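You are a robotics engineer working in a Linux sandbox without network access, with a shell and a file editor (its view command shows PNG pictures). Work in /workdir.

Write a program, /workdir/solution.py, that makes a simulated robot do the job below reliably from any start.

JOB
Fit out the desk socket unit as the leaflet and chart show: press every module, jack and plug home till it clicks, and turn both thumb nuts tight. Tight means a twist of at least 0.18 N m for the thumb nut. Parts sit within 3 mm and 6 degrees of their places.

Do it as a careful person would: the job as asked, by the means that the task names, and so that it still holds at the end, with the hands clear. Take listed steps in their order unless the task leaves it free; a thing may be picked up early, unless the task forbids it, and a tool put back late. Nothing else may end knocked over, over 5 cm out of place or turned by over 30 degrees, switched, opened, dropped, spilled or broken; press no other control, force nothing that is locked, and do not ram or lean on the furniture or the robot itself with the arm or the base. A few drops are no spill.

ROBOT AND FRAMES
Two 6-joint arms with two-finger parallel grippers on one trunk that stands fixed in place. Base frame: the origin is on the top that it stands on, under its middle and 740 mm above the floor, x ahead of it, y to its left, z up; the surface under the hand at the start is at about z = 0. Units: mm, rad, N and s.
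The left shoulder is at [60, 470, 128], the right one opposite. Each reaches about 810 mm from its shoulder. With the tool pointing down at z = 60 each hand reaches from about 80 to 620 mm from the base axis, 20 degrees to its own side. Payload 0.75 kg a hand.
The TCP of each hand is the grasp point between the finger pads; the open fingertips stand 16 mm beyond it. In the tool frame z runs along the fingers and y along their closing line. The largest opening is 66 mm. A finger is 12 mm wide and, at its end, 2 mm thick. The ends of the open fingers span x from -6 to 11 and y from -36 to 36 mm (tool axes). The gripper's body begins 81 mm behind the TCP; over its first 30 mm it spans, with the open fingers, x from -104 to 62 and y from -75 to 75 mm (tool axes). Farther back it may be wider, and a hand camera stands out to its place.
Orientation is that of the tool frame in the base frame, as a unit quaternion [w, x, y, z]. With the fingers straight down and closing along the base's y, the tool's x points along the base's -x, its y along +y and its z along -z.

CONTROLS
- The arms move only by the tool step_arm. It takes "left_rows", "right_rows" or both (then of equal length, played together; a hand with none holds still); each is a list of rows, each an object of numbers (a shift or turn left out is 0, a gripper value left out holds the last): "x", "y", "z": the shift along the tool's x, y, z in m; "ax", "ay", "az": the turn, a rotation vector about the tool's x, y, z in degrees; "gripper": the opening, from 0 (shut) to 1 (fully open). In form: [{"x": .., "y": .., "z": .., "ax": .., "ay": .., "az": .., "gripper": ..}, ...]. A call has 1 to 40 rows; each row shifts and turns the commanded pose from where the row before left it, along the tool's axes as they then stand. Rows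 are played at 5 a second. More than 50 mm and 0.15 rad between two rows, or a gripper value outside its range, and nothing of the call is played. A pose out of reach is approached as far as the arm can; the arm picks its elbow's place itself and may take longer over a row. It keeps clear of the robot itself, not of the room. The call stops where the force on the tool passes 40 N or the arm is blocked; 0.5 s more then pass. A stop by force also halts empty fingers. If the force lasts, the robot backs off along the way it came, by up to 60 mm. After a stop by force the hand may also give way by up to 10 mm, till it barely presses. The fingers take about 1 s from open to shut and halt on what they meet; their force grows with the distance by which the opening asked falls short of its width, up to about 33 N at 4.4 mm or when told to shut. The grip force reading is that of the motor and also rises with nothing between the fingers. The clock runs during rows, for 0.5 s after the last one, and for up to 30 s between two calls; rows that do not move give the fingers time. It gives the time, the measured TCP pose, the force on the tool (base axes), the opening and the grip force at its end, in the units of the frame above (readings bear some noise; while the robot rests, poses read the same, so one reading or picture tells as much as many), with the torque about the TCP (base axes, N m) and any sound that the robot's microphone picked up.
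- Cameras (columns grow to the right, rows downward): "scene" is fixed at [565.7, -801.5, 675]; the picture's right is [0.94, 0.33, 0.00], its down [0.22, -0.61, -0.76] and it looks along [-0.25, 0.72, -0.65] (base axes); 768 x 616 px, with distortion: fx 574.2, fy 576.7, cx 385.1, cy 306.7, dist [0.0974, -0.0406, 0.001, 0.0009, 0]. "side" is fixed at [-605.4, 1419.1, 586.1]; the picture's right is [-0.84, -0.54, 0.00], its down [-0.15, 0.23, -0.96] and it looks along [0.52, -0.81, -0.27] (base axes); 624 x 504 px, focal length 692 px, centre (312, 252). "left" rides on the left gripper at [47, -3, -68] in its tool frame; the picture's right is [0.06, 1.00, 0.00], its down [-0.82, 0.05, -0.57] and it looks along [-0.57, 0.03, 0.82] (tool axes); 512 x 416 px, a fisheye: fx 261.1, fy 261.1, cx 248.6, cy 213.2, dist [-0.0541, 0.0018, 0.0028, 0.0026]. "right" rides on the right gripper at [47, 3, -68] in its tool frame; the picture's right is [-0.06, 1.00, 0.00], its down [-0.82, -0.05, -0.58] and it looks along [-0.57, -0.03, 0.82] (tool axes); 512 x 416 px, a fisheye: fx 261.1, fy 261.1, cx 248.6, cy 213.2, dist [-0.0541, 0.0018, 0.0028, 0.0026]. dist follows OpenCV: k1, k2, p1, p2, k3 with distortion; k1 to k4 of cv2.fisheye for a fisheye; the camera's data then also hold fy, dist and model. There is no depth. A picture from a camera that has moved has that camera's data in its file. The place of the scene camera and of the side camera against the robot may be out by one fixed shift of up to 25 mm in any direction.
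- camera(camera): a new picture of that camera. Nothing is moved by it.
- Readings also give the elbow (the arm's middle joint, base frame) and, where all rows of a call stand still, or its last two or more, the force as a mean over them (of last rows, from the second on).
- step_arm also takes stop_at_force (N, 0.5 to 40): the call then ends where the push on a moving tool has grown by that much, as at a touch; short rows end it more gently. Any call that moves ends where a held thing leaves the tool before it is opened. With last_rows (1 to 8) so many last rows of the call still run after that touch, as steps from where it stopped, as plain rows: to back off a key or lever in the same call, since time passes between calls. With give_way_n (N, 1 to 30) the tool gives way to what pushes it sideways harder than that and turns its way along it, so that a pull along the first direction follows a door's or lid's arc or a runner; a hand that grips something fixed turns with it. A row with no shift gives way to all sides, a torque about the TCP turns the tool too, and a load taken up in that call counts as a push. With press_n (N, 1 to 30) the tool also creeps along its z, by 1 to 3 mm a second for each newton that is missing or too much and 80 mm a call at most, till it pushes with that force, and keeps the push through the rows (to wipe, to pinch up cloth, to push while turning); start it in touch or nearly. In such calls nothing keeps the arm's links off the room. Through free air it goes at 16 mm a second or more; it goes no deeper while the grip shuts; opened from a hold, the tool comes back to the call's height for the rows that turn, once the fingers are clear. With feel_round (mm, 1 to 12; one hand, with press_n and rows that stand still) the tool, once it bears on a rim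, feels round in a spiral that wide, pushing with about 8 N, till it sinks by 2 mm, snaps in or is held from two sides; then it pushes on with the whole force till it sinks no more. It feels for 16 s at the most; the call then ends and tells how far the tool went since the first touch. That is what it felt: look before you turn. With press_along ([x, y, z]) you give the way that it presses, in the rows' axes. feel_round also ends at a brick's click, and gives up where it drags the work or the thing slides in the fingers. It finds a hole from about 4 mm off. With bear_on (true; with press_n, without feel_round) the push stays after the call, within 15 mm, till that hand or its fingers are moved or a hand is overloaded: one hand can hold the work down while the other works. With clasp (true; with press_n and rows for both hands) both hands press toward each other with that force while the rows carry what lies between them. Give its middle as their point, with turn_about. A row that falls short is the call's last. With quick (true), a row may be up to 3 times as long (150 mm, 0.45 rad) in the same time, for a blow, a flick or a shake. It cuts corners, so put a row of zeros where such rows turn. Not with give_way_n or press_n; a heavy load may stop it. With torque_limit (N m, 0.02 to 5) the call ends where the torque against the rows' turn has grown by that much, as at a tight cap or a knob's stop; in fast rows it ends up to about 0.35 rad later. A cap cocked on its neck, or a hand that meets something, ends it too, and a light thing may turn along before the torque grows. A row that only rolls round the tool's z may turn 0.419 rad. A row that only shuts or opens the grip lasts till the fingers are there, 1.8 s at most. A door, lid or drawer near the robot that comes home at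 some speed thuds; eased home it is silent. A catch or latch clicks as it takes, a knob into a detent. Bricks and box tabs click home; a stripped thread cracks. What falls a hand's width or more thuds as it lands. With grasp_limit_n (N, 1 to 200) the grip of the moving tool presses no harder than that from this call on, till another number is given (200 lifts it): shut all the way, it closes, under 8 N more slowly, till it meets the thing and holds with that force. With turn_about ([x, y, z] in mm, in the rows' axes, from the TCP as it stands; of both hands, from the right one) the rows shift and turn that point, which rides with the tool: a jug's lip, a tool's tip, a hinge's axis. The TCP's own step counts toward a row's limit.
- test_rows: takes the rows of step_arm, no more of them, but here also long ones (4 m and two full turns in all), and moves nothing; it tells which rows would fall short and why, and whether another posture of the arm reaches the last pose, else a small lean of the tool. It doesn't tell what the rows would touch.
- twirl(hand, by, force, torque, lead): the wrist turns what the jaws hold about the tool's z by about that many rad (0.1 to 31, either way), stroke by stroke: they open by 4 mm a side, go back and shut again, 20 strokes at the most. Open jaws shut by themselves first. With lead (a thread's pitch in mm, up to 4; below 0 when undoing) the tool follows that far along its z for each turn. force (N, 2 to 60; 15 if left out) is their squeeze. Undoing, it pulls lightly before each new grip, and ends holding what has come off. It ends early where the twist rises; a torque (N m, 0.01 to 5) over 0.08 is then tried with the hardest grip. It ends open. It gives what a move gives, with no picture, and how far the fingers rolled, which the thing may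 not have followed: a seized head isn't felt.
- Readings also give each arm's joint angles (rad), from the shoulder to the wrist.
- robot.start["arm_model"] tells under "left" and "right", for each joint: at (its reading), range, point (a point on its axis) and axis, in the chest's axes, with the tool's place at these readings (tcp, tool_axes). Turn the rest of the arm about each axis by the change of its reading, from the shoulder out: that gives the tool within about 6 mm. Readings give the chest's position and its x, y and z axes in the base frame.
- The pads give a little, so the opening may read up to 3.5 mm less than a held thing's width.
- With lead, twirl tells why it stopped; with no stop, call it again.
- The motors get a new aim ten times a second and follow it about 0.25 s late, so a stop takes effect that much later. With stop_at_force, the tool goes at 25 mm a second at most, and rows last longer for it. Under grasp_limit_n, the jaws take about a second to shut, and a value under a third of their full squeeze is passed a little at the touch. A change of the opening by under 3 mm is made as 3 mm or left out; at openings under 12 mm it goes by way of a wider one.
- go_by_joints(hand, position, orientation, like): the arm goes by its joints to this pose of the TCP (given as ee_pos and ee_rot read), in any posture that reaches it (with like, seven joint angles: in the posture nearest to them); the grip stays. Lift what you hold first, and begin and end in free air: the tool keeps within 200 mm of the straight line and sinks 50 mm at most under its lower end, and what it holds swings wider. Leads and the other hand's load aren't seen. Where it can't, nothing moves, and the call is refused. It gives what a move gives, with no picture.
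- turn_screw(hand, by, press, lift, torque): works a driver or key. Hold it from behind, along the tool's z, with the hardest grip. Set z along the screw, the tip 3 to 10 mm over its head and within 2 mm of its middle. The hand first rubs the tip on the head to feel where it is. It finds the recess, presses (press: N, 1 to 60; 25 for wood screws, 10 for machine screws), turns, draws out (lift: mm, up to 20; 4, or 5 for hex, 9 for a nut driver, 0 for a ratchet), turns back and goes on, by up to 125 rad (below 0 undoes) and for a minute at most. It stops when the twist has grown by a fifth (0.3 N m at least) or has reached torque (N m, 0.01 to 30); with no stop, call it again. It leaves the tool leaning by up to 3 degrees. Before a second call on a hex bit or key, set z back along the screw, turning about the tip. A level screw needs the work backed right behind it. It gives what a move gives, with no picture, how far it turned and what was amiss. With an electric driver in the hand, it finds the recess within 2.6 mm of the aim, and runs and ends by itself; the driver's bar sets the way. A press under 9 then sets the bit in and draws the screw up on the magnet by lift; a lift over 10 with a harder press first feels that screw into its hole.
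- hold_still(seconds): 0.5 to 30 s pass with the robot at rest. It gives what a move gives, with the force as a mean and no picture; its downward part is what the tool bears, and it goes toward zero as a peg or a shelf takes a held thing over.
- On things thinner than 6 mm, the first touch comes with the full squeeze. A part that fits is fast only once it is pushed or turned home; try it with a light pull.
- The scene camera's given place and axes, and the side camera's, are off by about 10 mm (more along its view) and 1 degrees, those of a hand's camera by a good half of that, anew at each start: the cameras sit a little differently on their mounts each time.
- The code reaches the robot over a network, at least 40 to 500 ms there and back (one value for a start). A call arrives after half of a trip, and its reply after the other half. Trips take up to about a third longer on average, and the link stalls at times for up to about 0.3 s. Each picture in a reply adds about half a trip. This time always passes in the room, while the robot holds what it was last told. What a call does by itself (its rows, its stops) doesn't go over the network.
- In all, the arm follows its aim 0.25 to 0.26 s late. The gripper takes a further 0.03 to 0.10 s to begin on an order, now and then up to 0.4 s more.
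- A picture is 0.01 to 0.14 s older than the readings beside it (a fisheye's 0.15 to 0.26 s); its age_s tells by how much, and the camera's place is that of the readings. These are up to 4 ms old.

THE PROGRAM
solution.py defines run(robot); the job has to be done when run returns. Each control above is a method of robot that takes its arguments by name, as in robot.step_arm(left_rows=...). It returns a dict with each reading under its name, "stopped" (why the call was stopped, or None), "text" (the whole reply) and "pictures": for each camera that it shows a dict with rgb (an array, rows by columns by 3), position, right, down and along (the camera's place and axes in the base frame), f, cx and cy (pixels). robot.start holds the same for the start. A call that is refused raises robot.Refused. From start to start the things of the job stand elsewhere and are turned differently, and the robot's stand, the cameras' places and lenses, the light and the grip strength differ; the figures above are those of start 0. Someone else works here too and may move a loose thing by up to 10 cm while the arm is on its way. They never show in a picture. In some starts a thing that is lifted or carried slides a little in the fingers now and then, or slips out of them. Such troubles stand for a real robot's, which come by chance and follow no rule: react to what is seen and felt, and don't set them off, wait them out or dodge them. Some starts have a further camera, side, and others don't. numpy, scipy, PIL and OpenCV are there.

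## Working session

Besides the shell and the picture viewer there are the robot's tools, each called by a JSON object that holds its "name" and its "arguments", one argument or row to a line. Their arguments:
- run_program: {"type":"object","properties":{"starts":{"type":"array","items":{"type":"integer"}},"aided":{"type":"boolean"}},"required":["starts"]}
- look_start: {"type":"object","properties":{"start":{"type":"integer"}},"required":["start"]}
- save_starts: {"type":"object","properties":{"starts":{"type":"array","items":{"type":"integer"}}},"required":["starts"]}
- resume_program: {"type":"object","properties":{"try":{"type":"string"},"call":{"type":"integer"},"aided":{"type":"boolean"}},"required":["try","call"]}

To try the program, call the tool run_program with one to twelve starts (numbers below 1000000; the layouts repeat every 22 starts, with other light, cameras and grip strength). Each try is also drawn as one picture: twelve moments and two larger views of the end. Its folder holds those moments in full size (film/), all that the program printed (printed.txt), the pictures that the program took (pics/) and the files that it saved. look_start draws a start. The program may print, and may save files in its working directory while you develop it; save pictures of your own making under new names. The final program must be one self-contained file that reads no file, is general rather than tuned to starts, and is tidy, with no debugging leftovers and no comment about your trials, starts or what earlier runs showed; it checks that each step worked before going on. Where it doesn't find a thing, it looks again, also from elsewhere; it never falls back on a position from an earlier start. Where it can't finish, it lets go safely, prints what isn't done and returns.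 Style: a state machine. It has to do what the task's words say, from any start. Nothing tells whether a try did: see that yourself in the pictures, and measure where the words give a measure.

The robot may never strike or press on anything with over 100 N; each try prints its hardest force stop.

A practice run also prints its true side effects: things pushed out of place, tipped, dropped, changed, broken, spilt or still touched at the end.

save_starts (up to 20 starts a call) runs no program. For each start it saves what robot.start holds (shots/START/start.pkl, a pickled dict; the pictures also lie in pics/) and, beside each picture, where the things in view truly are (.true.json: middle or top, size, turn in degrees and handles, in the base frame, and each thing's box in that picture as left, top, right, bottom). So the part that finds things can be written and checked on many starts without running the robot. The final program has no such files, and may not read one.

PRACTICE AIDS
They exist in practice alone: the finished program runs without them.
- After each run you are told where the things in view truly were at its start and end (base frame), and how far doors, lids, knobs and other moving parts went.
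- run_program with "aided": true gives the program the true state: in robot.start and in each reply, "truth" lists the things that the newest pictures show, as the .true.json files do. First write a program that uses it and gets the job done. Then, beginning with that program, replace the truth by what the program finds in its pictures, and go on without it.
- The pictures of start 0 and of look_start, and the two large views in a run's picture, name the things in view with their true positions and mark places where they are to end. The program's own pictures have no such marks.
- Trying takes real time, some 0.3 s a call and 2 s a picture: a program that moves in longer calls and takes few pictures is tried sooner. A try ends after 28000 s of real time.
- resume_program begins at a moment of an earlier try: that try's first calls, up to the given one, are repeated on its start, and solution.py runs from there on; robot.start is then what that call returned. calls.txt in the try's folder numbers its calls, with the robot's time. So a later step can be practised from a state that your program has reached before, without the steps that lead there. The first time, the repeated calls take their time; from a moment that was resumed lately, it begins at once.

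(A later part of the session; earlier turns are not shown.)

```bash
cd /workdir; cat src/k_job.py
```

```text
# ---------------------------------------------------------------- the job

State = enum.Enum("State", "SURVEY CHOOSE SEEK DRAG APPROACH TAKE CHECK_HOLD DECIDE HAND_OVER SET_DOWN INSERT INSPECT PRESS GAUGE "
                           "TIGHTEN TAKE_FRAME SET_FRAME INSPECT_FRAME RECOVER FINISH END")
MOST_EFFORTS, MOST_FRUITLESS, MOST_TROUBLES, MOST_SECONDS = 60, 4, 100, 6500
AWKWARD = 13
TIGHTENING, NUT_OPENING = (0.28, 0.28, 0.25, 0.25, 0.21, 0.21), 33.0
PRESSES = (10, 18, 26, 32, 32)
OFFSETS = ((0.6, 0), (0, 0), (2, 0), (0.6, 1.5), (0.6, -1.5), (-1.5, 0))


class Job:
    """The state machine. Each state is the method of its name, and returns the next state."""

    def __init__(self, robot):
        self.room = Room(make_things())
        self.body = Scout(robot, self.room)
        self.arms = list(self.body.arms.values())
        self.thing, self.plan, self.arm, self.detail, self.attempt = None, None, None, None, None
        self.reached, self.failed, self.troubles = None, None, 0

    def run(self, state=State.SURVEY):
        while state is not State.END:
            log(state.name, self.thing and self.thing.name, job=self, state=state)
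            self.attempt = None if state is not State.RECOVER else self.attempt
            try:
                state = getattr(self, state.name.lower())()
            except Exception as trouble:
                log("TROUBLE", repr(trouble))
                print(f"{self.body.time:.0f} s, {state.name.lower()} {self.thing.name if self.thing else ''}: {trouble}")
                self.troubles, self.failed = self.troubles + 1, state
                state = State.END if state is State.FINISH else State.RECOVER if self.troubles < MOST_TROUBLES else State.FINISH
            self.listen()
        undone = [thing.name for thing in self.room.things if not thing.home]
        print("Not done: " + ", ".join(undone) if undone else "Every part has clicked home and both thumb nuts are tight.")

    def listen(self):
        """Note what has clicked in and what has popped out. Returns whether the thing in hand is clicked in."""
        sounds, self.body.sounds = self.body.sounds, []
        for sound in sounds:
            fast = [t for t in self.room.things if t.clicked]
            if sound != "pop" and self.thing:
                self.thing.clicked = True
            elif fast:
                loosened = self.thing if self.thing in fast else min(fast, key=lambda t: min(norm(t.middle - a.tool[:3, 3]) for a in self.arms))
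                loosened.clicked, loosened.home = False, False
        return bool(self.thing and self.thing.clicked)

    def survey(self):
        room = self.room
        views = self.body.survey()
        frame, loose = next(t for t in room.things if t.kind is FRAME), [t for t in room.things if t.kind is not FRAME]
        find_frame(views, frame, room, (STAND_TOP,), 15, 4)
        find_boards(views, room)
        find_things(views, loose, room, True)
        room.unexplored = []
        log("unit", room.unit[:3, 3], [(t.name, round(t.merit, 2)) for t in room.things if t.merit < SURE])
        self.body.seek([t for t in loose if t.merit < SURE], None, views)
        for thing in loose:
            thing.searches = int(thing.pose is None)
        left, right = (t for t in loose if t.kind is NUT)
        if left.pose is not None and right.pose is not None and left.pose[1, 3] < right.pose[1, 3]:
            left.pose, right.pose = right.pose, left.pose
        return State.CHOOSE

    def in_the_way(self, thing, margin):
        """The loose things that are on a thing's way into its seat, or that lie on the frame."""
        seat = self.room.seats(thing)[0]
        poses = lifted(seat, np.arange(2, thing.kind.depth + 25, 8)[:, None])
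        if thing.kind is FRAME:
            poses = np.concatenate([poses, lifted(thing.pose, np.array([[8], [20]]))])
        hulls = shape_hulls(thing.shape, pose())
        return [t for t in self.room.placed([thing]) if not (t.home or t.entered or t.kind is FRAME)
                and clearance(hulls, poses, Blocks([(t.shape.boxes, t.pose, 0)]), margin + 1).min() < margin]

    def start_on(self, thing, aside):
        """Plan for a thing. Returns the state that begins with it, or None if there is no way."""
        if thing.efforts >= MOST_EFFORTS:
            return None
        self.thing, thing.efforts = thing, thing.efforts + 1
        self.plan = Plan(self.body, thing, aside)
        cost = self.plan.pick(self.arms).cost
        if cost > AWKWARD and not thing.entered and thing.pose[2, 2] < 0.9:
            thing.pose = thing.levelled()
            cost, self.detail = self.plan.pick(self.arms).cost, self.plan.drag(self.arms)
            log("  drag %.1f for %.1f" % (self.detail.cost, cost))
            if self.detail.cost + thing.drags < cost:
                thing.drags += 1
                return State.DRAG
        return State.APPROACH if np.isfinite(cost) else None

    def set_aside(self, things):
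        """Begin to move the first of some things that can be moved out of the way; it stays evicted till it has been put down."""
        for thing in dict.fromkeys(things):
            if state := self.start_on(thing, True):
                thing.evicted = True
                return state

    def choose(self):
        """Take the leaflet's steps in their order; first find what is lost, and clear away what is in the way."""
        if self.body.time > MOST_SECONDS:
            return State.FINISH
        todo = [t for t in self.room.things if not t.home]
        stage = min((t.stage for t in todo), default=math.inf)
        self.thing = next((t for t in todo if t.pose is None and t.searches < (3 if t.stage == stage or t.evicted else 1)), None)
        if self.thing:
            return State.SEEK
        due = [t for t in todo if t.stage == stage and t.pose is not None and t.efforts < MOST_EFFORTS]
        due.sort(key=lambda t: (not t.entered, t.efforts // 8, round(t.shape.hi[2]), abs(t.middle[1])))
        early = [t for t in todo if t.entered and t.host and not t.clicked and (not t.host.entered or t.stage > FRAME_STEP >= stage)]
        early += [t for t in todo if t.evicted and t.pose is not None]
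        blockers = {t: [] if t.entered else self.in_the_way(t, -1) for t in due}
        if state := self.set_aside(sum(blockers.values(), early)):
            return state
        for thing in (t for t in due if not blockers[t]):
            if thing.kind is FRAME or thing.entered:
                self.thing, thing.efforts = thing, thing.efforts + 1
                doubtful = thing.host and thing.host.twofold and not thing.clicked and (thing.on_trial or thing.presses)
                special = {FRAME: State.INSPECT_FRAME if thing.entered else State.TAKE_FRAME, NUT: State.TIGHTEN}
                return special.get(thing.kind, State.GAUGE if doubtful else State.PRESS)
            if state := self.start_on(thing, False):
                return state
        for thing in due:
            near = [t for t in self.room.placed([thing]) if not (t.home or t.entered or t.kind is FRAME)
                    and norm(t.middle - thing.middle) < t.shape.radius + thing.shape.radius + 25]
            if state := self.set_aside(near + self.in_the_way(thing, 25)):
                return state
        for thing in due:
            thing.efforts += 6
            thing.lose(thing.middle)
        return State.CHOOSE if due else State.FINISH

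    def seek(self):
        thing = self.thing
        thing.searches += 1
        if thing.twofold:
            thing.proven, thing.turns = False, 2
        if thing.kind is FRAME:
            self.body.seek_frame(thing)
        else:
            self.body.seek([t for t in self.room.things if t.pose is None and t.colour == thing.colour], thing.last_seen)
        if thing.pose is not None:
            thing.searches = 0
        return State.CHOOSE

    def drag(self):
        """Drag a thing that lies too near a wall with the shut fingertips."""
        body, thing, (_, arm, tool, goal) = self.body, self.thing, self.detail
        self.arm, self.attempt, planned = arm, (arm.hand, thing.pose @ tool), thing.pose
        body.park(body.other(arm))
        body.travel(arm, lifted(thing.pose @ tool, 48), 50)
        error = body.sight_lying(body.look(arm), thing, 7.5)
        if thing.shape.apart(thing.pose, planned) < SLID:
            body.grip({arm: 0})
            start, end = error @ thing.pose @ tool, error @ goal @ tool
            body.slide(arm, lifted(start, 12))
            sink, way = body.touch(arm, start) - apply(start, TIP)[2] - 2.5, unit((end - arm.tool)[:3, 3] * (1, 1, 0))
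            here, aim = lifted(arm.tool, -2.5), lifted(end, sink)
            for _ in range(7):
                body.play({arm: arm.commands(arm.line(here, aim, 1.5))[:-1]})
                miss = (end - arm.tool)[:3, 3] * (1, 1, 0) + 0.5 * way
                log("  dragged", (arm.tool - end)[:3, 3], arm.force)
                if norm(miss) < 0.8:
                    break
                here, aim = aim, shifted(aim, np.clip(miss, -2.5, 2.5))
            body.relax(arm)
            thing.pose = goal
            body.withdraw(arm, 48, EZ)
        return State.CHOOSE

    def stand_off(self, arms):
        """Go near the best grasp, and return it."""
        pick = self.plan.pick(arms)
        if not np.isfinite(pick.cost):
            raise Trouble("no way to take it")
        self.arm, self.thing.pose, self.attempt = pick.arm, pick.pose, (pick.arm.hand, pick.pose @ pick.tool)
        goal = lifted(backed(pick.pose @ pick.tool, 25), 28)
        log("  pick %.1f" % pick.cost, self.arm.hand, "site", self.plan.grasps.points[pick.number][2], self.plan.grasps.widths[pick.number], "open", pick.opening, "tilt %.0f" % angle_to(goal[:3, 2], -EZ), "skew %.0f" % angle_to(pick.tool[:3, 1], self.plan.grasps.tools[pick.number, :3, 1]), self.thing.middle)
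        if np.abs(difference(goal, self.arm.tool) / (12, 12, 12, 0.2, 0.2, 0.2)).max() > 1 or abs(pick.opening - self.arm.width) > 2:
            self.body.park(self.body.other(self.arm))
            self.body.travel(self.arm, goal, pick.opening)
        return pick

    def approach(self):
        self.detail = self.stand_off(self.arms).cost
        self.body.sight_lying(self.body.look(self.arm), self.thing, 7.5)
        return State.TAKE

    def close_on(self, arm, number, T, opening):
        """Shut the fingers on the thing at T, which they square and centre, or else open them again.

        A jack is held only lightly by its ends, as a fingertip can jam in its port."""
        grasps, thing = self.plan.grasps, self.thing
        self.body.grip({arm: 0}, 11 if thing.kind is JACK and abs(grasps.tools[number, 2, 1]) > 0.9 else 200)
        log("  shut", arm.width, grasps.widths[number], arm.force)
        if abs(arm.width + 0.7 - grasps.widths[number]) > 2.6:
            if thing.pose is not None:
                if arm.width < EMPTY:
                    thing.empty_places.append(thing.middle)
                thing.lose(thing.middle)
            self.body.grip({arm: opening})
            raise Trouble("the fingers did not shut on it as they should")
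        T = inv(self.reached) @ T
        point, closing = apply(T, grasps.points[number]), T[:3, :3] @ grasps.tools[number, :3, 1]
        arm.hold(thing, pose(point * (1, 0, 1), exp_rot(np.cross(closing, EY))) @ pose(-point) @ T, grasps.widths[number])

    def reach(self, arm, goal, most=6):
        self.body.slide(arm, goal, 5)
        miss = norm(apply(arm.tool, TIP) - apply(goal, TIP))
        log("  reached", apply(inv(goal), arm.tool[:3, 3]), arm.force)
        if miss > most:
            raise Trouble("the fingers were held up")
        if miss > 1.6:
            self.body.slide(arm, goal, 3)
            log("  reached", apply(inv(goal), arm.tool[:3, 3]), arm.force)
        self.reached = arm.tool

    def take(self):
        body, thing = self.body, self.thing
        if self.plan.pick([self.arm]).cost > self.detail + 3:
            return State.CHOOSE
        pick, arm = self.stand_off([self.arm]), self.arm
        body.slide(arm, backed(thing.pose @ pick.tool, 18), 10)
        error = body.sight_lying(body.look(arm), thing, 3)
        wedged = clearance(gripper_hulls(arm.width), (thing.pose @ pick.tool)[None], self.plan.blocks, 1)[0] < -0.5
        self.reach(arm, error @ thing.pose @ pick.tool, 14 if wedged else 6)
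        if wedged:
            body.grip({arm: 0}, 7)
            body.relax(arm)
            self.reached = arm.tool
        self.close_on(arm, pick.number, error @ thing.pose, pick.opening)
        where, thing.pose, thing.fruitless = thing.middle, None, 0
        body.withdraw(arm, 60, EZ)
        self.listen()
        thing.lose(where)
        return State.DECIDE if body.sight_load(arm, body.look(arm)) else State.CHECK_HOLD

    def check_hold(self):
        """Let the other hand see from the side how the thing sits in the fingers."""
        body, holder = self.body, self.arm
        viewer, holder.leeway = body.other(holder), max(holder.leeway, holder.doubt + 0.03)
        stance = inv(holder.grasp) @ pose(PAD, rot_x(rad(-90 * SIDE[holder.hand]))) @ pose((0, 0, -45 - holder.held_width / 2))
        place = meeting(body, holder, stance, OPENING)
        body.park(viewer)
        body.travel(holder, place @ inv(holder.grasp))
        body.travel(viewer, holder.tool @ holder.grasp @ stance, OPENING)
        body.sight_load_sidelong(holder, body.look(viewer))
        body.park(viewer)
        return State.DECIDE

    def decide(self):
        """Pick the next move with the held thing. If there is none, lay it on a free part of the table, however it is held."""
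        thing, arm = self.thing, self.arm
        thing.efforts += 1
        cost, state, self.detail = self.plan.next_move(arm)
        if not self.plan.aside and (thing.efforts > MOST_EFFORTS or not np.isfinite(cost)):
            self.plan = Plan(self.body, thing, True)
            cost, state, self.detail = self.plan.next_move(arm)
        log("  next %.1f" % cost, self.arm.hand, "tilt %.0f" % angle_to(inv(self.arm.grasp)[:3, 2], -EZ))
        if np.isfinite(cost) and thing.efforts < MOST_EFFORTS + 5 and (thing.fruitless < MOST_FRUITLESS or state is State.SET_DOWN):
            return state
        places, costs = free_places(self.room, thing, self.room.blocks(), ((250, 330 * SIDE[arm.hand]),), 150)
        with contextlib.suppress(Trouble, ValueError):
            self.body.travel(arm, pose(np.r_[places[costs.argmin(), :2, 3], 110], DOWN))
        self.put_off([arm])
        return State.CHOOSE

    def put_off(self, arms):
        """Lower what the hands hold till it bears, and let go."""
        for _ in range(3):
            heights = [arm.tool[2, 3] for arm in arms]
            self.body.play({arm: [arm.command] * 25 for arm in arms}, press_n=4, press_along=(-arms[0].tool[2, :3]).tolist())
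            if max(height - arm.tool[2, 3] for height, arm in zip(heights, arms)) < 40:
< truncated lines 276-403 >
... (arm.tool @ arm.grasp - found)[:3, 3] - EZ * depth, inward)
            self.feel(arm, 6 if gentle else 8)
            log("  felt", (arm.tool @ arm.grasp - found)[:3, 3], arm.force)
            if not (gentle or self.listen()) and (arm.tool @ arm.grasp - found)[2, 3] < depth - 1.5:
                self.feel(arm, 20)
                log("  felt", (arm.tool @ arm.grasp - found)[:3, 3], arm.force)
            if self.is_in(arm, seat):
                self.let_go({arm: opening}, 30, 25 * self.plan.aside)
                return State.CHOOSE if self.plan.aside else State.INSPECT
            thing.misses, height = thing.misses + 1, (arm.tool @ arm.grasp - found)[2, 3]
            body.withdraw(arm, max(20, depth + 22 - height), EZ)
            if arm.doubt > arm.leeway or height > depth + 3:
                break
        thing.fruitless += 1
        raise Trouble("it does not go in")

    def inspect(self):
        """A part is home when it has clicked and is seen to sit low."""
        thing = self.thing
        seat = self.room.seat_near(thing, thing.pose)
        view = self.body.look(self.arm)
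        merit, _ = self.body.sight_seated(view, thing)
        if crosswise(view, thing, thing.pose):
            thing.pose, thing.turns, thing.entered = thing.pose @ QUARTER_TURN, 2, False
        elif self.listen() and ((thing.pose - seat)[2, 3] < 1.8 or thing.presses > 0):
            thing.pose, thing.home = seat, True
            if thing.host:
                thing.host.proven = True
        elif merit < 0.56 and not thing.clicked:
            thing.lose(seat[:3, 3])
        elif thing.presses > 2:
            thing.entered, thing.evicted = False, thing.kind is MODULE
        self.body.withdraw(self.arm, 25, EZ)
        return State.CHOOSE

    def come_over(self, point, width, turns):
        """Bring the best placed hand, upright, over a point of the thing in its seat. Returns its pose there, as it sees it."""
        body, thing, options = self.body, self.thing, []
        tools = np.array([tool_at(apply(thing.pose, point), self.room.unit[:3, :3] @ rot_z(rad(turn)) @ EY, -EZ) for turn in turns])
        gaps = clearance(gripper_hulls(width), tools, self.room.blocks([thing]), 8)
        for arm in self.arms:
            q = arm.geometry.rough_joints(tools)
            costs = strain(q) + strain(arm.geometry.rough_joints(lifted(tools, 30))) + crowding(gaps)
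            costs += 0.1 * np.nan_to_num(np.abs(q - arm.q)).sum(1)
            options.append((costs.min(), arm, tools[costs.argmin()]))
        cost, self.arm, goal = min(options, key=lambda option: option[0])
        if not np.isfinite(cost):
            raise Trouble("no hand gets there")
        body.park(body.other(self.arm))
        body.travel(self.arm, lifted(goal, 30), width)
        merit, error = body.sight_seated(body.look(self.arm), thing)
        if merit < 0.56 and not thing.clicked:
            thing.lose(thing.middle)
            raise Trouble("it is not in its seat")
        return error @ tool_at(apply(thing.pose, point), goal[:3, 1], -EZ)

    def press(self):
        """Press a part home with the fingertips."""
        thing = self.thing
        thing.presses += 1
        top = EZ * (42 if thing.kind is MODULE else thing.shape.hi[2])
        goal = self.come_over(top, thing.kind.straddle, (0, 180) if thing.kind.straddle else (0, 90, 180, 270))
        self.body.slide(self.arm, lifted(goal, 1), 5)
        clicked, thing.clicked = thing.clicked, False
        self.push(self.arm, apply(goal, TIP), PRESSES[:2] if clicked else PRESSES)
        thing.clicked = self.listen() or clicked
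        self.body.withdraw(self.arm, 30)
        self.body.grip({self.arm: 50})
        return State.INSPECT

    def gauge(self):
        """Feel how high a part stands in a twofold module. In its own hole it rests on the catch, or else clicks when pressed;
        if it does neither, the module has to be turned round."""
        body, thing, host = self.body, self.thing, self.thing.host
        thing.presses += 1
        goal, arm = self.come_over(EZ * thing.shape.hi[2], MODULE.straddle, (0, 180)), self.arm
        goal, rise = lifted(goal, (self.room.seat_near(thing, thing.pose) - thing.pose)[2, 3]), thing.shape.hi[2] - thing.kind.depth
        face = body.touch(arm, lifted(goal, -rise))
        body.slide(arm, lifted(goal, 12))
        body.grip({arm: thing.kind.straddle})
        goal = lifted(goal, face + rise - apply(goal, TIP)[2])
        low, high = thing.kind.catch
        body.slide(arm, goal, 3)
        for forces in ((7,), PRESSES)[not thing.on_trial:]:
            self.push(arm, apply(goal, TIP), forces)
            proud = body.touch(arm, goal) - face - rise
            log("  proud %.2f" % proud)
            if low < proud < high or self.listen():
                break
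        host.proven = self.listen() or -1.5 < proud < high
        if -1.5 < proud < low and not thing.clicked:
            host.pose, host.turns, host.entered, host.home = self.room.seats(host)[0] @ HALF_TURN, 1, False, False
        body.withdraw(arm, 30)
        body.grip({arm: 50})
        return State.INSPECT

    def stroke(self, arm, goal, squeeze, angle, step, torque):
        """Take the nut anew and turn it on by an angle. Returns whether the twist rose to a torque (N m) on the way."""
        body, end = self.body, 2.8 * SIDE[arm.hand]
        body.grip({arm: NUT_OPENING})
        if abs(arm.q[5] + end) < angle + 0.05:
            body.roll(arm, SIDE[arm.hand] * (arm.q[5] - end), 0.41)
        goal = min(goal @ pose(R=rot_z(circle_steps(0.5))), key=lambda T: norm(T - arm.tool))
        if norm((goal - arm.tool)[:3, 3]) > 1.5:
            body.hover(arm, goal, np.zeros(3), 1.5)
        body.grip({arm: 0}, squeeze)
        log("  stroke", arm.width, arm.squeeze, (arm.tool - goal)[:3, 3], "%.2f" % arm.q[5], "%.2f" % arm.torque[2])
        if abs(arm.width - 24.3) > 2.5:
            raise Trouble("the nut is not between the fingers")
        stopped = not body.roll(arm, angle, step, torque_limit=torque)
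        log("  turned", arm.width, arm.squeeze, (arm.tool - goal)[:3, 3], "%.2f" % arm.q[5], "%.2f" % arm.torque[2], arm.force)
        return stopped

    def tighten(self):
        """Run a thumb nut down with a light grip, then turn it with a firm one. It is home when the twist has risen and it sits low.

        One that goes on turning freely is taken off again; if it has dropped down the stud, it is upside down."""
        body, nut, stops = self.body, self.thing, 0
        seat, nut.presses = lifted(self.room.seats(nut)[0], -NUT_TRAVEL), nut.presses + 1
        goal = self.come_over(EZ * (5.5 + (seat - nut.pose)[2, 3]), NUT_OPENING + 4, range(0, 360, 30)) @ pose((TIP[0], 0, 0))
        arm = self.arm
        self.reach(arm, goal)
        any(self.stroke(arm, goal, 18, 5.5, 0.4, 0.1) for _ in range(10))
        for torque in TIGHTENING:
            if stops < 2:
                stops += self.stroke(arm, goal, 200, 1.2, 0.04, torque)
        body.grip({arm: NUT_OPENING + 4})
        body.withdraw(arm, 30, EZ)
        body.sight_seated(body.look(arm), nut)
        low = (nut.pose - seat)[2, 3] < 3
        if stops == 2 and low:
            nut.pose, nut.home = seat, True
        elif stops == 0 and nut.presses > 1:
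            nut.pose, nut.entered = nut.pose @ NUT.likeness if low else nut.pose, False
        return State.CHOOSE

    def frame_grasp(self, arm, poses):
        """The best way for a hand to hold its end of the frame in some poses."""
        side, frame, ends = SIDE[arm.hand], self.thing, np.array([165, 175, 155, 185, 145, 135, 125])
        tools = np.array([tool_at(np.array([0, side * y, 3.0]), side * EX, -EZ) for y in ends])
        costs = access(arm, np.array(poses)[:, None] @ tools, FRAME_WIDTH, self.room.blocks([frame]), 45, frame.mishaps)[0]
        return tools[np.argmin(np.minimum(costs, 50).sum(0) + np.abs(ends - 165) / 40)]

    def take_frame(self):
        """Take the frame by both ends; a hand that still holds its end holds on, and sees how the frame hangs from it."""
        body, frame, grasps = self.body, self.thing, {}
        for arm in self.holders():
            view = body.look(arm)
            frame.pose = body.sight_frame(view, frame, view.tool @ arm.grasp, inv(arm.grasp)[:3, 3], 3, 14).T
            arm.grasp = inv(view.tool) @ frame.pose
        frame.pose = max(frame.pose, frame.pose @ HALF_TURN, key=lambda T: T[1, 1])
        for arm in (arm for arm in self.arms if not arm.load):
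            tool, sighted = self.frame_grasp(arm, (frame.pose, self.room.seats(frame)[0])), frame.pose
            self.attempt = arm.hand, frame.pose @ tool
            body.travel(arm, lifted(frame.pose @ tool, 42), OPENING)
            for reach, height in ((7, 18), (2, 13)):
                fit = body.sight_frame(body.look(arm), frame, sighted, tool[:3, 3], reach)
                if fit.score < 0.4:
                    frame.lose(frame.middle)
                    raise Trouble("the frame is no longer there")
                sighted = fit.T
                body.hover(arm, lifted(sighted @ tool, height), TIP, 1.3)
            self.reach(arm, sighted @ tool)
            grasps[arm] = inv(arm.tool) @ sighted
        body.grip({arm: 0 for arm in self.arms})
        self.detail = frame.pose
        frame.lose(frame.middle)
        if any(abs(arm.width + 0.5 - FRAME_WIDTH) > 2.5 for arm in grasps):
            body.grip({arm: OPENING for arm in grasps})
            raise Trouble("the fingers did not shut on the frame")
        for arm, grasp in grasps.items():
            arm.hold(frame, grasp, arm.width)
        return State.SET_FRAME

    def set_frame(self):
        """Carry the frame over the studs, and feel each end onto its own; if that fails, put it back on its stand."""
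        body, frame, start, seat = self.body, self.thing, self.detail, self.room.seats(self.thing)[0]
        holes, studs = {arm: EY * STUD_Y * SIDE[arm.hand] for arm in self.arms}, {}
        top = max([STUD_TOP + 4] + [apply(t.pose, t.shape.corners)[:, 2].max() for t in self.room.placed() if t.entered])
        held, over = {arm: inv(start) @ arm.tool for arm in self.arms}, lifted(seat, top + 10 - HOUSING_TOP)

        def carry(*stops):
            for A, B in zip(stops, stops[1:]):
                body.follow({arm: [arm.joints(nudged(A, difference(B, A) * k / 10) @ held[arm]) for k in range(1, 11)] for arm in self.arms})

        def above(T):
            return nudged(over, difference(T, over) * (1, 1, 0, 0, 0, 1))

        def gap(arm):
            return apply(arm.tool @ arm.grasp, holes[arm]) - studs[arm]

        carry(start, above(start), over)
        for _ in range(3):
            for arm in self.arms:
                view = body.look(arm)
                arm.grasp = inv(view.tool) @ body.sight_frame(view, frame, view.tool @ arm.grasp, holes[arm], 3).T
                studs[arm] = apply(body.sight_place(view, holes[arm] + EZ * 50, [(frame.shape, view.tool @ arm.grasp)]) @ seat, holes[arm])
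                log("  gap", gap(arm))
            body.follow({arm: [arm.joints(shifted(arm.tool, (EZ * (FRAME.depth + 2) - gap(arm)) * k / 4)) for k in range(1, 5)]
                         for arm in self.arms})
            for arm in self.arms * 3:
                if gap(arm)[2] > 1.0:
                    self.feel(arm, 8)
                    log("  felt", *[gap(a) for a in self.arms])
            if max(gap(arm)[2] for arm in self.arms) < 8:
                body.play({arm: [arm.command] * 10 for arm in self.arms}, press_n=10)
                log("  pressed", *[gap(a) for a in self.arms])
                frame.pose, frame.entered = seat, True
                break
            body.follow({arm: [arm.joints(lifted(arm.tool, (FRAME.depth + 12 - gap(arm)[2]) * k / 8)) for k in range(1, 9)] for arm in self.arms})
        else:
            stand = self.room.unit @ pose((FRAME_X, 0, STAND_TOP))
            carry(over, above(stand), stand)
            frame.pose = stand
        self.let_go({arm: OPENING for arm in self.arms}, 35, 0)
        return State.CHOOSE

    def inspect_frame(self):
        """The frame is home when both its ends are seen to lie on the housing."""
        body, frame, seat, heights = self.body, self.thing, self.room.seats(self.thing)[0], []
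        for arm in self.arms:
            hole = EY * STUD_Y * SIDE[arm.hand]
            body.travel(arm, lifted(seat @ self.frame_grasp(arm, [seat]), 38), OPENING)
            view = body.look(arm)
            body.sight_place(view, hole + EZ * 50, [])
            starts = lifted(seat, np.array([[0], [3], [7]]))
            fit = best_fit([view], frame.shape, starts, firm((0.5, 0.5, 2), 0.7, lever=hole), self.room.shapes([frame]))
            heights.append((apply(fit.T, hole) - apply(seat, hole))[2] if fit.score > 0.35 else np.inf)
            show(view, "seated", frame, fit.T, hole)
            body.withdraw(arm, 25, EZ)
        log("  frame heights", heights)
        frame.pose, frame.entered, frame.home = seat, max(heights) < 2.5, max(heights) < 2.5
        return State.CHOOSE

    def holders(self):
        return [arm for arm in self.arms if arm.load]

    def recover(self):
        """Back off, and see what the hands still hold."""
        body = self.body
        body.call("hold_still", seconds=1.0)
        if self.thing and self.attempt:
            self.thing.mishaps.append(self.attempt)
        for arm in self.holders():
            if arm.width < EMPTY:
                arm.load.lose(apply(arm.tool, TIP))
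                arm.load = None
        if self.holders() and self.thing.kind is FRAME:
            self.thing.efforts += 2
            if self.thing.efforts >= MOST_EFFORTS:
                self.put_off(self.holders())
        elif len(self.holders()) > 1:
            self.let_go({body.other(self.arm): body.other(self.arm).width + 2 * PASS_SLACK}, 0, 0)
        for arm in self.arms:
            if not arm.load and (arm.tool[2, 3] < 120 or norm((arm.tool - body.other(arm).tool)[:3, 3]) < 80):
                body.withdraw(arm, 55)
        if not self.holders():
            return State.SURVEY if self.room.unexplored else State.CHOOSE
        if self.thing.kind is FRAME:
            return State.TAKE_FRAME
        self.arm = self.holders()[0]
        if self.listen() and self.thing.kind is not NUT:
            self.thing.pose = self.room.seat_near(self.thing, self.arm.tool @ self.arm.grasp)
            self.thing.entered = True
            self.let_go({self.arm: self.arm.width + 9}, 30, 0)
            return State.INSPECT
        if self.arm.tool[2, 3] < 140:
            body.withdraw(self.arm, 35, EZ)
        return State.DECIDE if self.failed is State.CHECK_HOLD else State.CHECK_HOLD

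    def finish(self):
        if self.holders():
            self.put_off(self.holders())
        for arm in self.arms:
            self.body.park(arm)
        return State.END


def run(robot):
    Job(robot).run()
```

```bash
cd /workdir; sed -n 272,408p src/k_job.py
```

```text
        for _ in range(3):
            heights = [arm.tool[2, 3] for arm in arms]
            self.body.play({arm: [arm.command] * 25 for arm in arms}, press_n=4, press_along=(-arms[0].tool[2, :3]).tolist())
            if max(height - arm.tool[2, 3] for height, arm in zip(heights, arms)) < 40:
                break
        for arm in arms:
            arm.load.lose(apply(arm.tool, TIP))
        self.let_go({arm: arm.width + 12 for arm in arms})

    def let_go(self, openings, distance=22, rise=30):
        for arm in openings:
            arm.load = None
        self.body.grip(openings)
        for arm in openings:
            self.body.withdraw(arm, distance)
            if rise:
                self.body.withdraw(arm, rise, EZ)

    def hand_over(self):
        body, thing, giver, number = self.body, self.thing, self.arm, self.detail
        taker, grasp = body.other(giver), self.plan.grasps.tools[number]
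        opening, self.attempt = self.plan.grasps.widths[number] + 2 * PASS_SLACK, ("pass", grasp)
        place = meeting(body, giver, grasp, opening)
        log("  meet", place[:3, 3], "site", self.plan.grasps.points[number][2], self.plan.grasps.widths[number], "V %.0f" % angle_to(grasp[:3, 2], inv(giver.grasp)[:3, 2]))
        body.park(taker)
        body.travel(giver, place @ inv(giver.grasp))
        if not body.sight_load(giver, body.look(giver)):
            return State.CHECK_HOLD
        T, views = giver.tool @ giver.grasp, []
        body.travel(taker, backed(T @ grasp, 62), opening)
        views.append(body.look(taker))
        body.slide(taker, backed(T @ grasp, 22), 10)
        views.append(body.look(taker))
        hand = [(solid_shape(gripper_boxes(giver.width)), giver.tool)]
        fits = [fit_shape(views, thing.shape, shifted(T, d), firm(1.2, 0.8, lever=T[:3, :3] @ thing.shape.middle), hand, (5, 3, 2), T, 200)
                for d in np.r_[np.zeros((1, 3)), np.eye(3) * 2.5, np.eye(3) * -2.5]]
        fit = max(fits, key=lambda f: f.score - 0.01 * norm(f.T - T) ** 2)
        log("  offered %.2f" % fit.score, difference(fit.T, T) * (1, 1, 1, 57, 57, 57))
        show(views[1], "offered", thing, fit.T)
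        if fit.score < 0.45 and not body.sight_load(giver, body.look(giver)):
            body.withdraw(taker, 50)
            return State.CHECK_HOLD
        T = fit.T if fit.score > 0.35 else T
        self.reach(taker, T @ grasp)
        self.close_on(taker, number, T, opening)
        self.arm = taker
        self.let_go({giver: giver.held_width + 2 * PASS_SLACK}, 65, 0)
        steady = body.sight_load(taker, body.look(taker))
        body.park(giver)
        return State.DECIDE if steady else State.CHECK_HOLD

    def set_down(self):
        """Put the held thing on the table. If it is a module that did not go home, a thing that was not surely found may be in its bay."""
        body, arm, thing, (place, opening) = self.body, self.arm, self.thing, self.detail
        self.attempt = arm.hand, place @ inv(arm.grasp)
        log("  down at", apply(place, thing.shape.middle), place[2, :3])
        body.park(body.other(arm))
        body.travel(arm, lifted(place, 50) @ inv(arm.grasp))
        if not body.sight_load(arm, body.look(arm)):
            return State.CHECK_HOLD
        body.slide(arm, lifted(place, 8) @ inv(arm.grasp), 10)
        body.slide(arm, lifted(place, -1) @ inv(arm.grasp), 2.5)
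        height = (arm.tool @ arm.grasp - place)[2, 3]
        log("  down", (arm.tool @ arm.grasp - place)[:3, 3], arm.force)
        if height > 5:
            raise Trouble("something is under it")
        thing.pose, thing.merit = lifted(arm.tool @ arm.grasp, -height), SURE
        if thing.evicted and thing.offered and thing.kind is MODULE:
            for other in (t for t in self.room.things if t.merit < SURE and not t.entered and t.kind is not FRAME):
                other.lose(apply(self.room.unit, thing.seat))
                other.searches = 0
        thing.evicted = False
        self.let_go({arm: opening})
        return State.CHOOSE

    def feel(self, arm, force):
        """Press down and feel round for the hole."""
        self.body.play({arm: [arm.command] * 3}, press_n=force, feel_round=3, press_along=(-arm.tool[2, :3]).tolist())

    def push(self, arm, point, forces):
        """Push straight down at a point, ever harder till it clicks, and ease off."""
        for force in forces:
            if self.listen():
                break
            command = arm.bearing(point, -EZ * force)
            whole = self.body.play({arm: list(np.linspace(arm.command, command, 4)[1:]) + [command] * 3})
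            log("  push", force, "%.1f" % apply(arm.tool, TIP)[2], arm.force)
            if not whole:
                break
        self.body.relax(arm)

    def sight_hole(self, view, seat):
        """Where the arm has to put its load for it to be at seat, by a view of both."""
        thing, mouth = self.thing, apply(inv(self.room.unit), seat[:3, 3]) + EZ * self.thing.kind.depth
        return self.body.sight_place(view, mouth, [(thing.shape, view.tool @ self.arm.grasp)], None if self.plan.aside else thing.host) @ seat

    def is_in(self, arm, seat):
        """Whether the held thing has clicked, or is seen to have entered its hole. Sets its pose if so."""
        body, thing, height = self.body, self.thing, 0.0
        if not self.listen():
            view, arm.leeway = body.look(arm), LEEWAY
            body.sight_load(arm, view)
            held, others = view.tool @ arm.seeming_grasp, self.room.shapes()
            in_hand = merit_of([view], thing, held, others)
            off = difference(held, self.sight_hole(view, seat))
            in_hole = fit_in_hole([view], thing, seat, thing.heights, others)
            log("  in?", off * (1, 1, 1, 57, 57, 57), "hand %.2f hole %.2f" % (in_hand, in_hole.merit), (in_hole.T - seat)[2, 3])
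            if norm(off[:2]) > 3 or norm(off[3:5]) > rad(10):
                off[2] = np.inf
            height = (in_hole.T - seat)[2, 3] if in_hole.merit > max(in_hand - 0.02, 0.68) else off[2]
            if height > thing.kind.depth - np.clip(0.33 * thing.kind.depth, 3, 9):
                return False
        thing.pose, thing.merit, thing.entered, thing.presses = lifted(seat, max(height, 0)), SURE, not self.plan.aside, 0
        thing.evicted = False
        return True

    def insert(self):
        """Bring the thing over its hole as the camera sees both, and feel it in."""
        body, arm, thing, (seat, opening) = self.body, self.arm, self.thing, self.detail
        depth, self.attempt, thing.offered = thing.kind.depth, (arm.hand, seat @ inv(arm.grasp)), True
        inward, gentle = unit((shoulder(arm.hand) - seat[:3, 3]) * (1, 1, 0)), thing.on_trial or thing.kind is NUT or self.plan.aside
        body.park(body.other(arm))
        body.travel(arm, lifted(seat, depth + 38) @ inv(arm.grasp))
        for _ in range(3):
            body.slide(arm, lifted(seat, depth + 14) @ inv(arm.grasp))
            view = body.look(arm)
            if not body.sight_load(arm, view):
                body.withdraw(arm, 25, EZ)
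                return State.CHECK_HOLD
            found, offset = self.sight_hole(view, seat), OFFSETS[thing.misses % len(OFFSETS)] @ np.array([inward, np.cross(EZ, inward)])
            body.hover(arm, shifted(found, EZ * (depth + 2.5) + offset) @ inv(arm.grasp), arm.grasp[:3, 3], 0.9)
            log("  over", (arm.tool @ arm.grasp - found)[:3, 3] - EZ * depth, inward)
            self.feel(arm, 6 if gentle else 8)
            log("  felt", (arm.tool @ arm.grasp - found)[:3, 3], arm.force)
            if not (gentle or self.listen()) and (arm.tool @ arm.grasp - found)[2, 3] < depth - 1.5:
                self.feel(arm, 20)
                log("  felt", (arm.tool @ arm.grasp - found)[:3, 3], arm.force)
```

```bash
cd /workdir; ls runs/043_start114 runs/043_start114/film | head -40; python -c "
from PIL import Image
import glob
for f in sorted(glob.glob('runs/043_start114/film/*'))[-3:]+glob.glob('runs/043_start114/*.png'): print(f, Image.open(f).size)"; cat exp/at.py
```

```text
runs/043_start114:
calls.txt
film
film.png
pics
printed.txt
solution.py

runs/043_start114/film:
00_0s.png
01_73s.png
02_134s.png
03_237s.png
04_389s.png
05_616s.png
06_1028s.png
07_1267s.png
08_1564s.png
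09_1948s.png
10_2401s.png
11_2831s.png
runs/043_start114/film/09_1948s.png (640, 400)
runs/043_start114/film/10_2401s.png (640, 400)
runs/043_start114/film/11_2831s.png (640, 400)
runs/043_start114/film.png (1280, 1000)
# at.py RUN x,y,z radius t0 t1 count : crops round a point from raw pictures
from exp.lib import *
import json
run=sys.argv[1]; p=np.array(eval(sys.argv[2]),float); r=float(sys.argv[3]); a,b,n=float(sys.argv[4]),float(sys.argv[5]),int(sys.argv[6])
L=[l.split() for l in open(f'runs/{run}/calls.txt')]
cam=[float(l[1]) for l in L if 'camera' in l]
fs=sorted((f for f in glob.glob(f'runs/{run}/pics/*.json') if not os.path.basename(f).startswith('000')),key=lambda f:int(os.path.basename(f).split('_')[0]))
c=[]
for f,t in zip(fs,cam):
    if a<t<b:
        d=json.load(open(f)); d['rgb']=np.zeros((416,512,3),np.uint8); v=View(d); uv=v.project(p); dist=norm(v.T[:3,3]-p)
        if norm(uv-v.centre)<215 and dist<330 and (uv[1]<215 or abs(uv[0]-250)<45) and 15<uv[1]<400: c.append((t,f))
pick=[c[i] for i in sorted(set(np.linspace(0,len(c)-1,n).astype(int)))]
ims=[]
for t,f in pick:
    d=json.load(open(f)); d['rgb']=cv2.imread(f[:-5]+'.png')[:,:,::-1]; v=View(d)
    ims.append(label(zoom(v,p,r,size=int(sys.argv[7]) if len(sys.argv)>7 else 200,gamma=.8),'%s %.0fs'%(os.path.basename(f)[:-5],t)))
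print(len(c)); mont(ims,6 if len(sys.argv)<8 else 1200//int(sys.argv[7]),'v/a.png')
```

View /workdir/runs/043_start114/film.png

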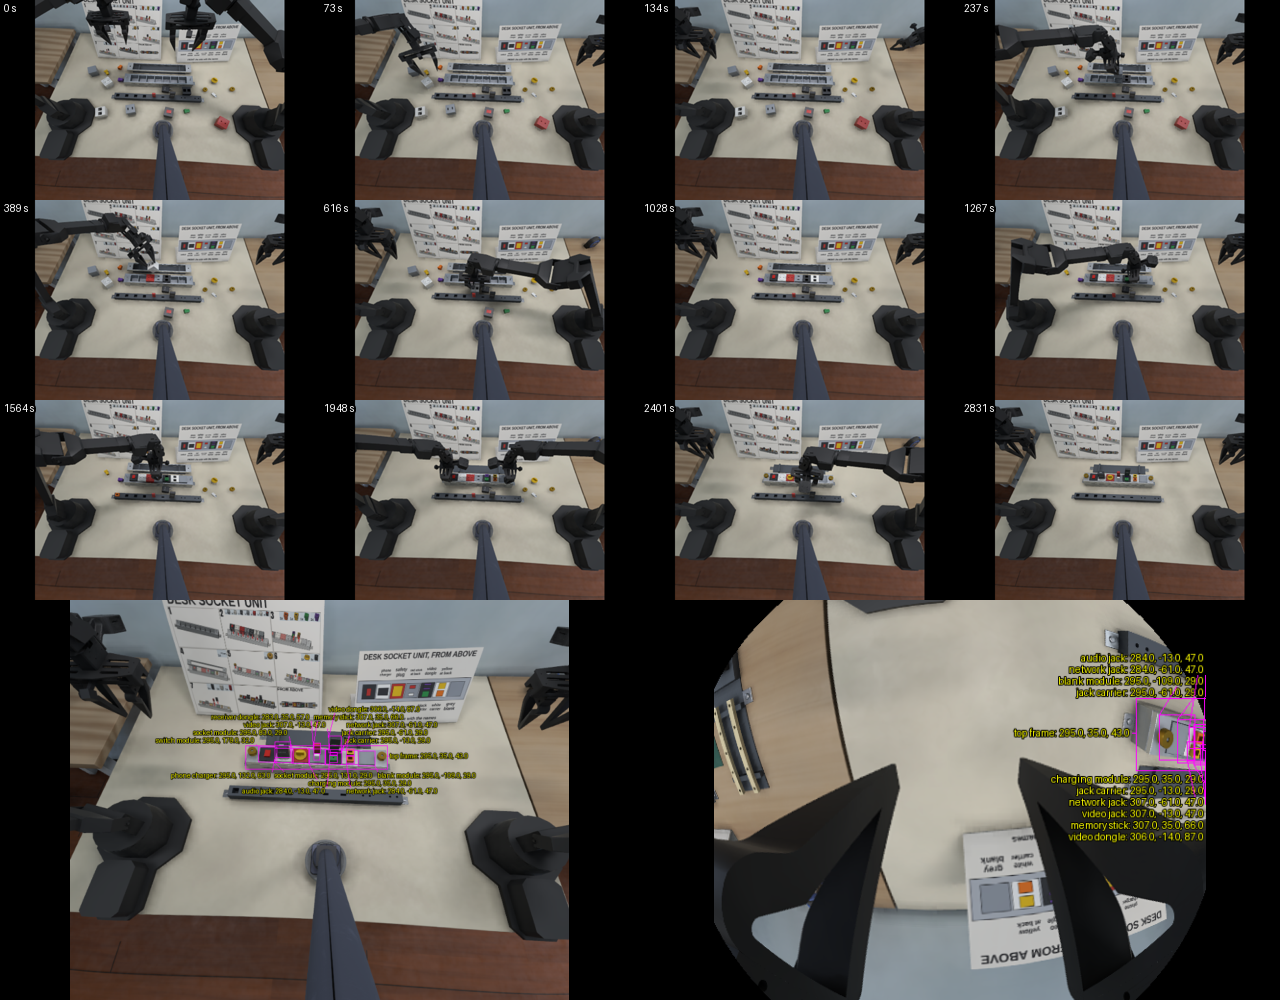

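```bash
cd /workdir; cat > exp/ends.py <<'E'
import sys,glob,cv2,numpy as np
runs=sys.argv[1:]
ims=[]
for r in runs:
    f=sorted(glob.glob(f'runs/{r}/film/*'))[-1]
    im=cv2.imread(f)
    c=im[85:215,200:440]
    c=cv2.resize(c,None,fx=2.6,fy=2.6,interpolation=cv2.INTER_CUBIC)
    cv2.putText(c,r,(4,16),0,.55,(0,0,255),2)
    ims.append(c)
while len(ims)%2: ims.append(ims[0]*0)
cv2.imwrite('v/a.png',np.vstack([np.hstack(ims[i:i+2]) for i in range(0,len(ims),2)]))
E
python exp/ends.py 043_start{113,114,115,116,117,118,119,121,122,123}; grep -n "torque_limit" runs/043_start114/calls.txt | tail -3 | cut -c1-300; head -c 600 runs/043_start114/calls.txt
```

```text
1 1.1 s go_by_joints
2 2.2 s go_by_joints
3 5.8 s step_arm
4 8.3 s step_arm
5 8.8 s camera
6 15.9 s step_arm
7 16.1 s camera
8 20.5 s step_arm
9 20.7 s camera
10 28.5 s step_arm
11 28.8 s camera
12 33.3 s step_arm
13 33.5 s camera
14 42.6 s step_arm
15 43.5 s step_arm
16 43.8 s camera
17 51.5 s step_arm
18 51.7 s camera
19 56.1 s step_arm
20 56.3 s camera
21 59.0 s step_arm
22 59.2 s camera
23 62.4 s step_arm
24 62.6 s camera
25 65.7 s step_arm
26 66.2 s camera
27 69.7 s step_arm
28 69.9 s camera
29 73.2 s step_arm
30 73.5 s camera
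31 76.0 s step_arm
32 76.2 s camera
33 79.0 s step_arm
34 79.2
```

View /workdir/v/a.png

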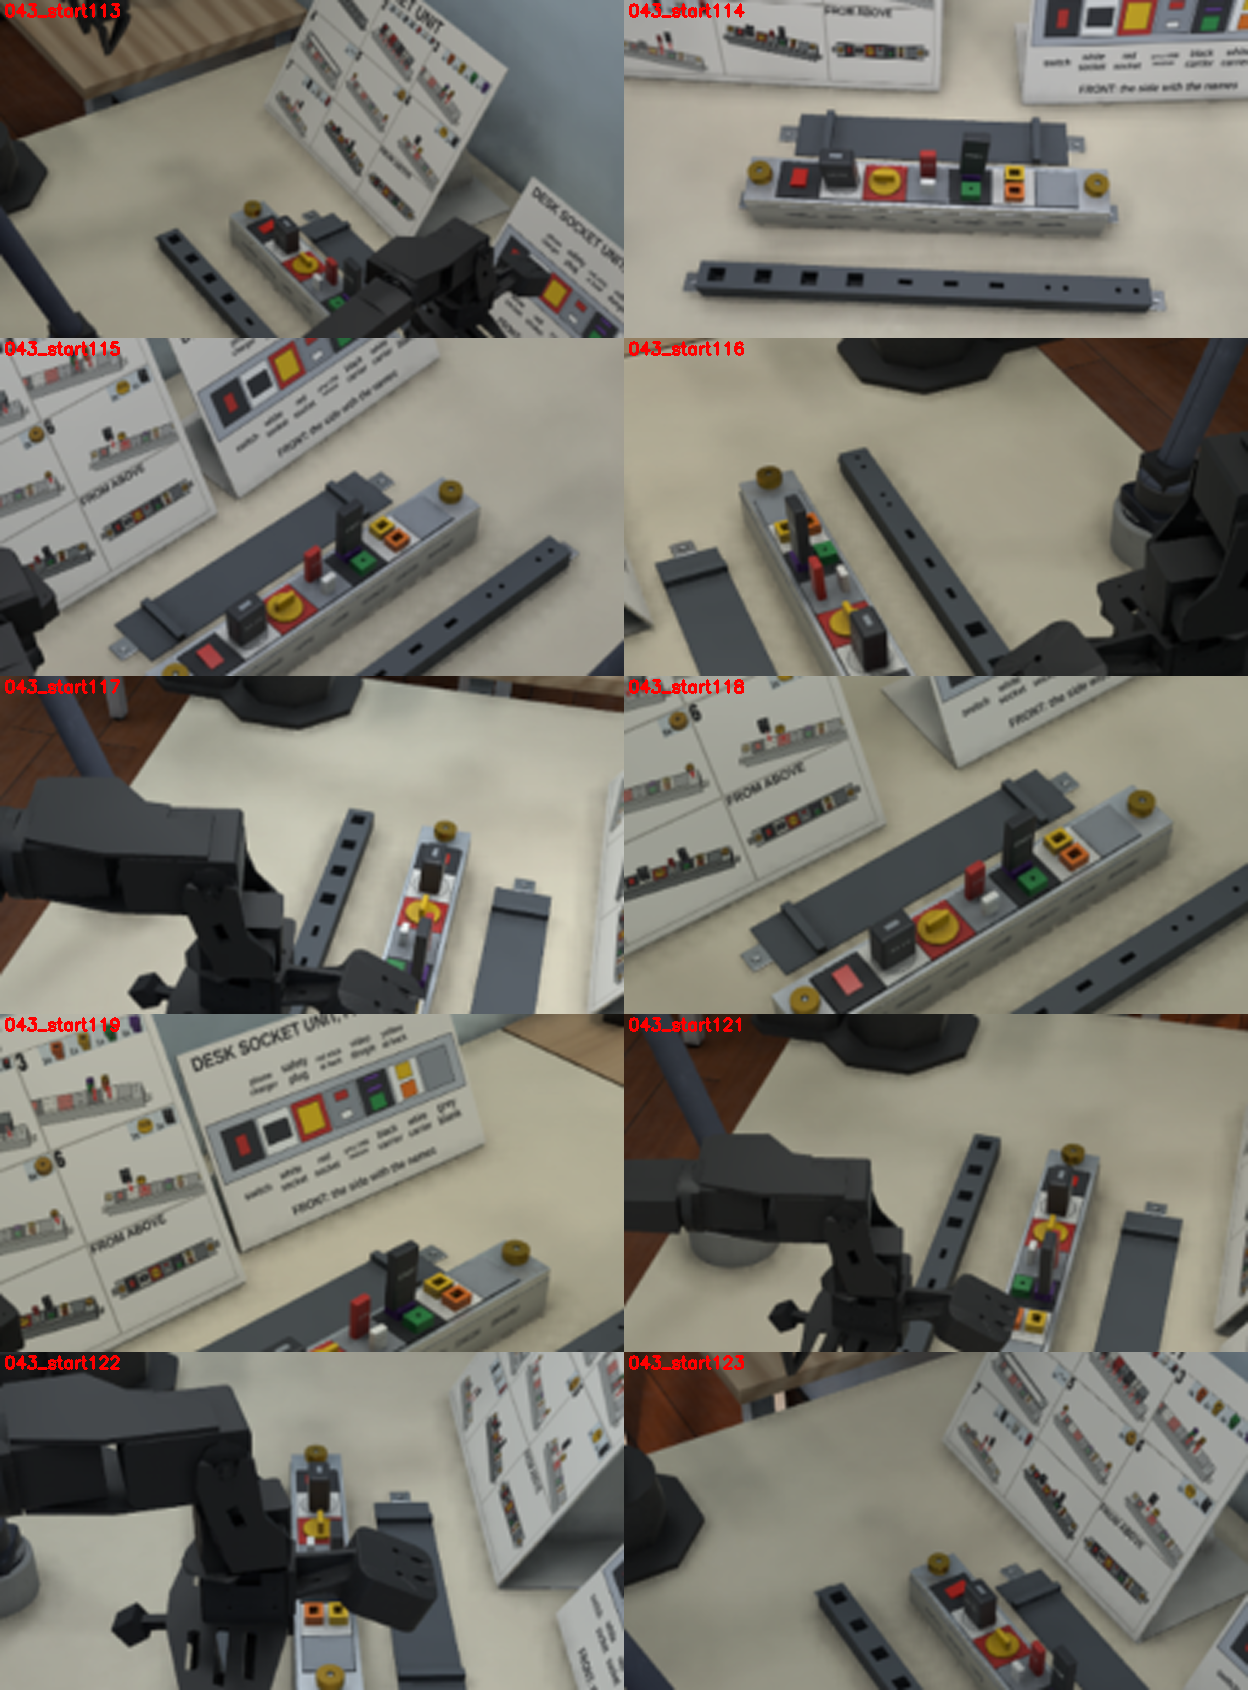

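```bash
cd /workdir; cat > exp/nuts.py <<'E'
import sys,glob,cv2,os,numpy as np
ims=[]
for run in sys.argv[1:]:
    L=[l.split() for l in open(f'runs/{run}/calls.txt')]
    fs=sorted((f for f in glob.glob(f'runs/{run}/pics/*.json') if not os.path.basename(f).startswith('000')),key=lambda f:int(os.path.basename(f).split('_')[0]))
    k=0; n=0; got=[]
    T=float(L[-1][1])
    for l in L:
        if l[3]=='camera':
            if n>=17 and float(l[1])>0.45*T: got.append((n,float(l[1]),fs[k]))
            k+=1; n=0
        else: n+=1
    print(run,[(n,t) for n,t,f in got])
    for n,t,f in got:
        im=cv2.imread(f[:-5]+'.png')[130:290,170:330]
        im=cv2.resize(im,None,fx=1.3,fy=1.3,interpolation=cv2.INTER_CUBIC)
        cv2.putText(im,'%s %.0f n%d'%(run[-3:],t,n),(3,14),0,.5,(0,0,255),2); ims.append(im)
while len(ims)%6: ims.append(ims[0]*0)
cv2.imwrite('v/a.png',np.vstack([np.hstack(ims[i:i+6]) for i in range(0,len(ims),6)]))
E
python exp/nuts.py 043_start{113,114,115,116,117,118,119,121,122,123}
```

```text
043_start113 [(27, 1263.0), (17, 1393.7), (47, 2039.9), (51, 2205.7)]
043_start114 [(28, 1471.9), (18, 1980.8), (48, 2181.1), (45, 2343.3)]
043_start115 [(24, 1573.4), (18, 2153.7), (53, 2387.8), (48, 2542.9)]
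043_start116 [(49, 2274.7), (50, 2460.9)]
043_start117 [(19, 1156.3), (46, 1769.2), (45, 1919.5)]
043_start118 [(17, 1104.4), (18, 1440.7), (50, 1638.3), (46, 1986.2)]
043_start119 [(51, 1613.1), (50, 1763.8)]
043_start121 [(23, 1164.0), (48, 1854.5), (47, 2010.4), (18, 2245.4)]
043_start122 [(24, 1299.2), (45, 2100.7), (46, 2277.4)]
043_start123 [(17, 1246.0), (45, 1824.8), (48, 1977.5)]
```

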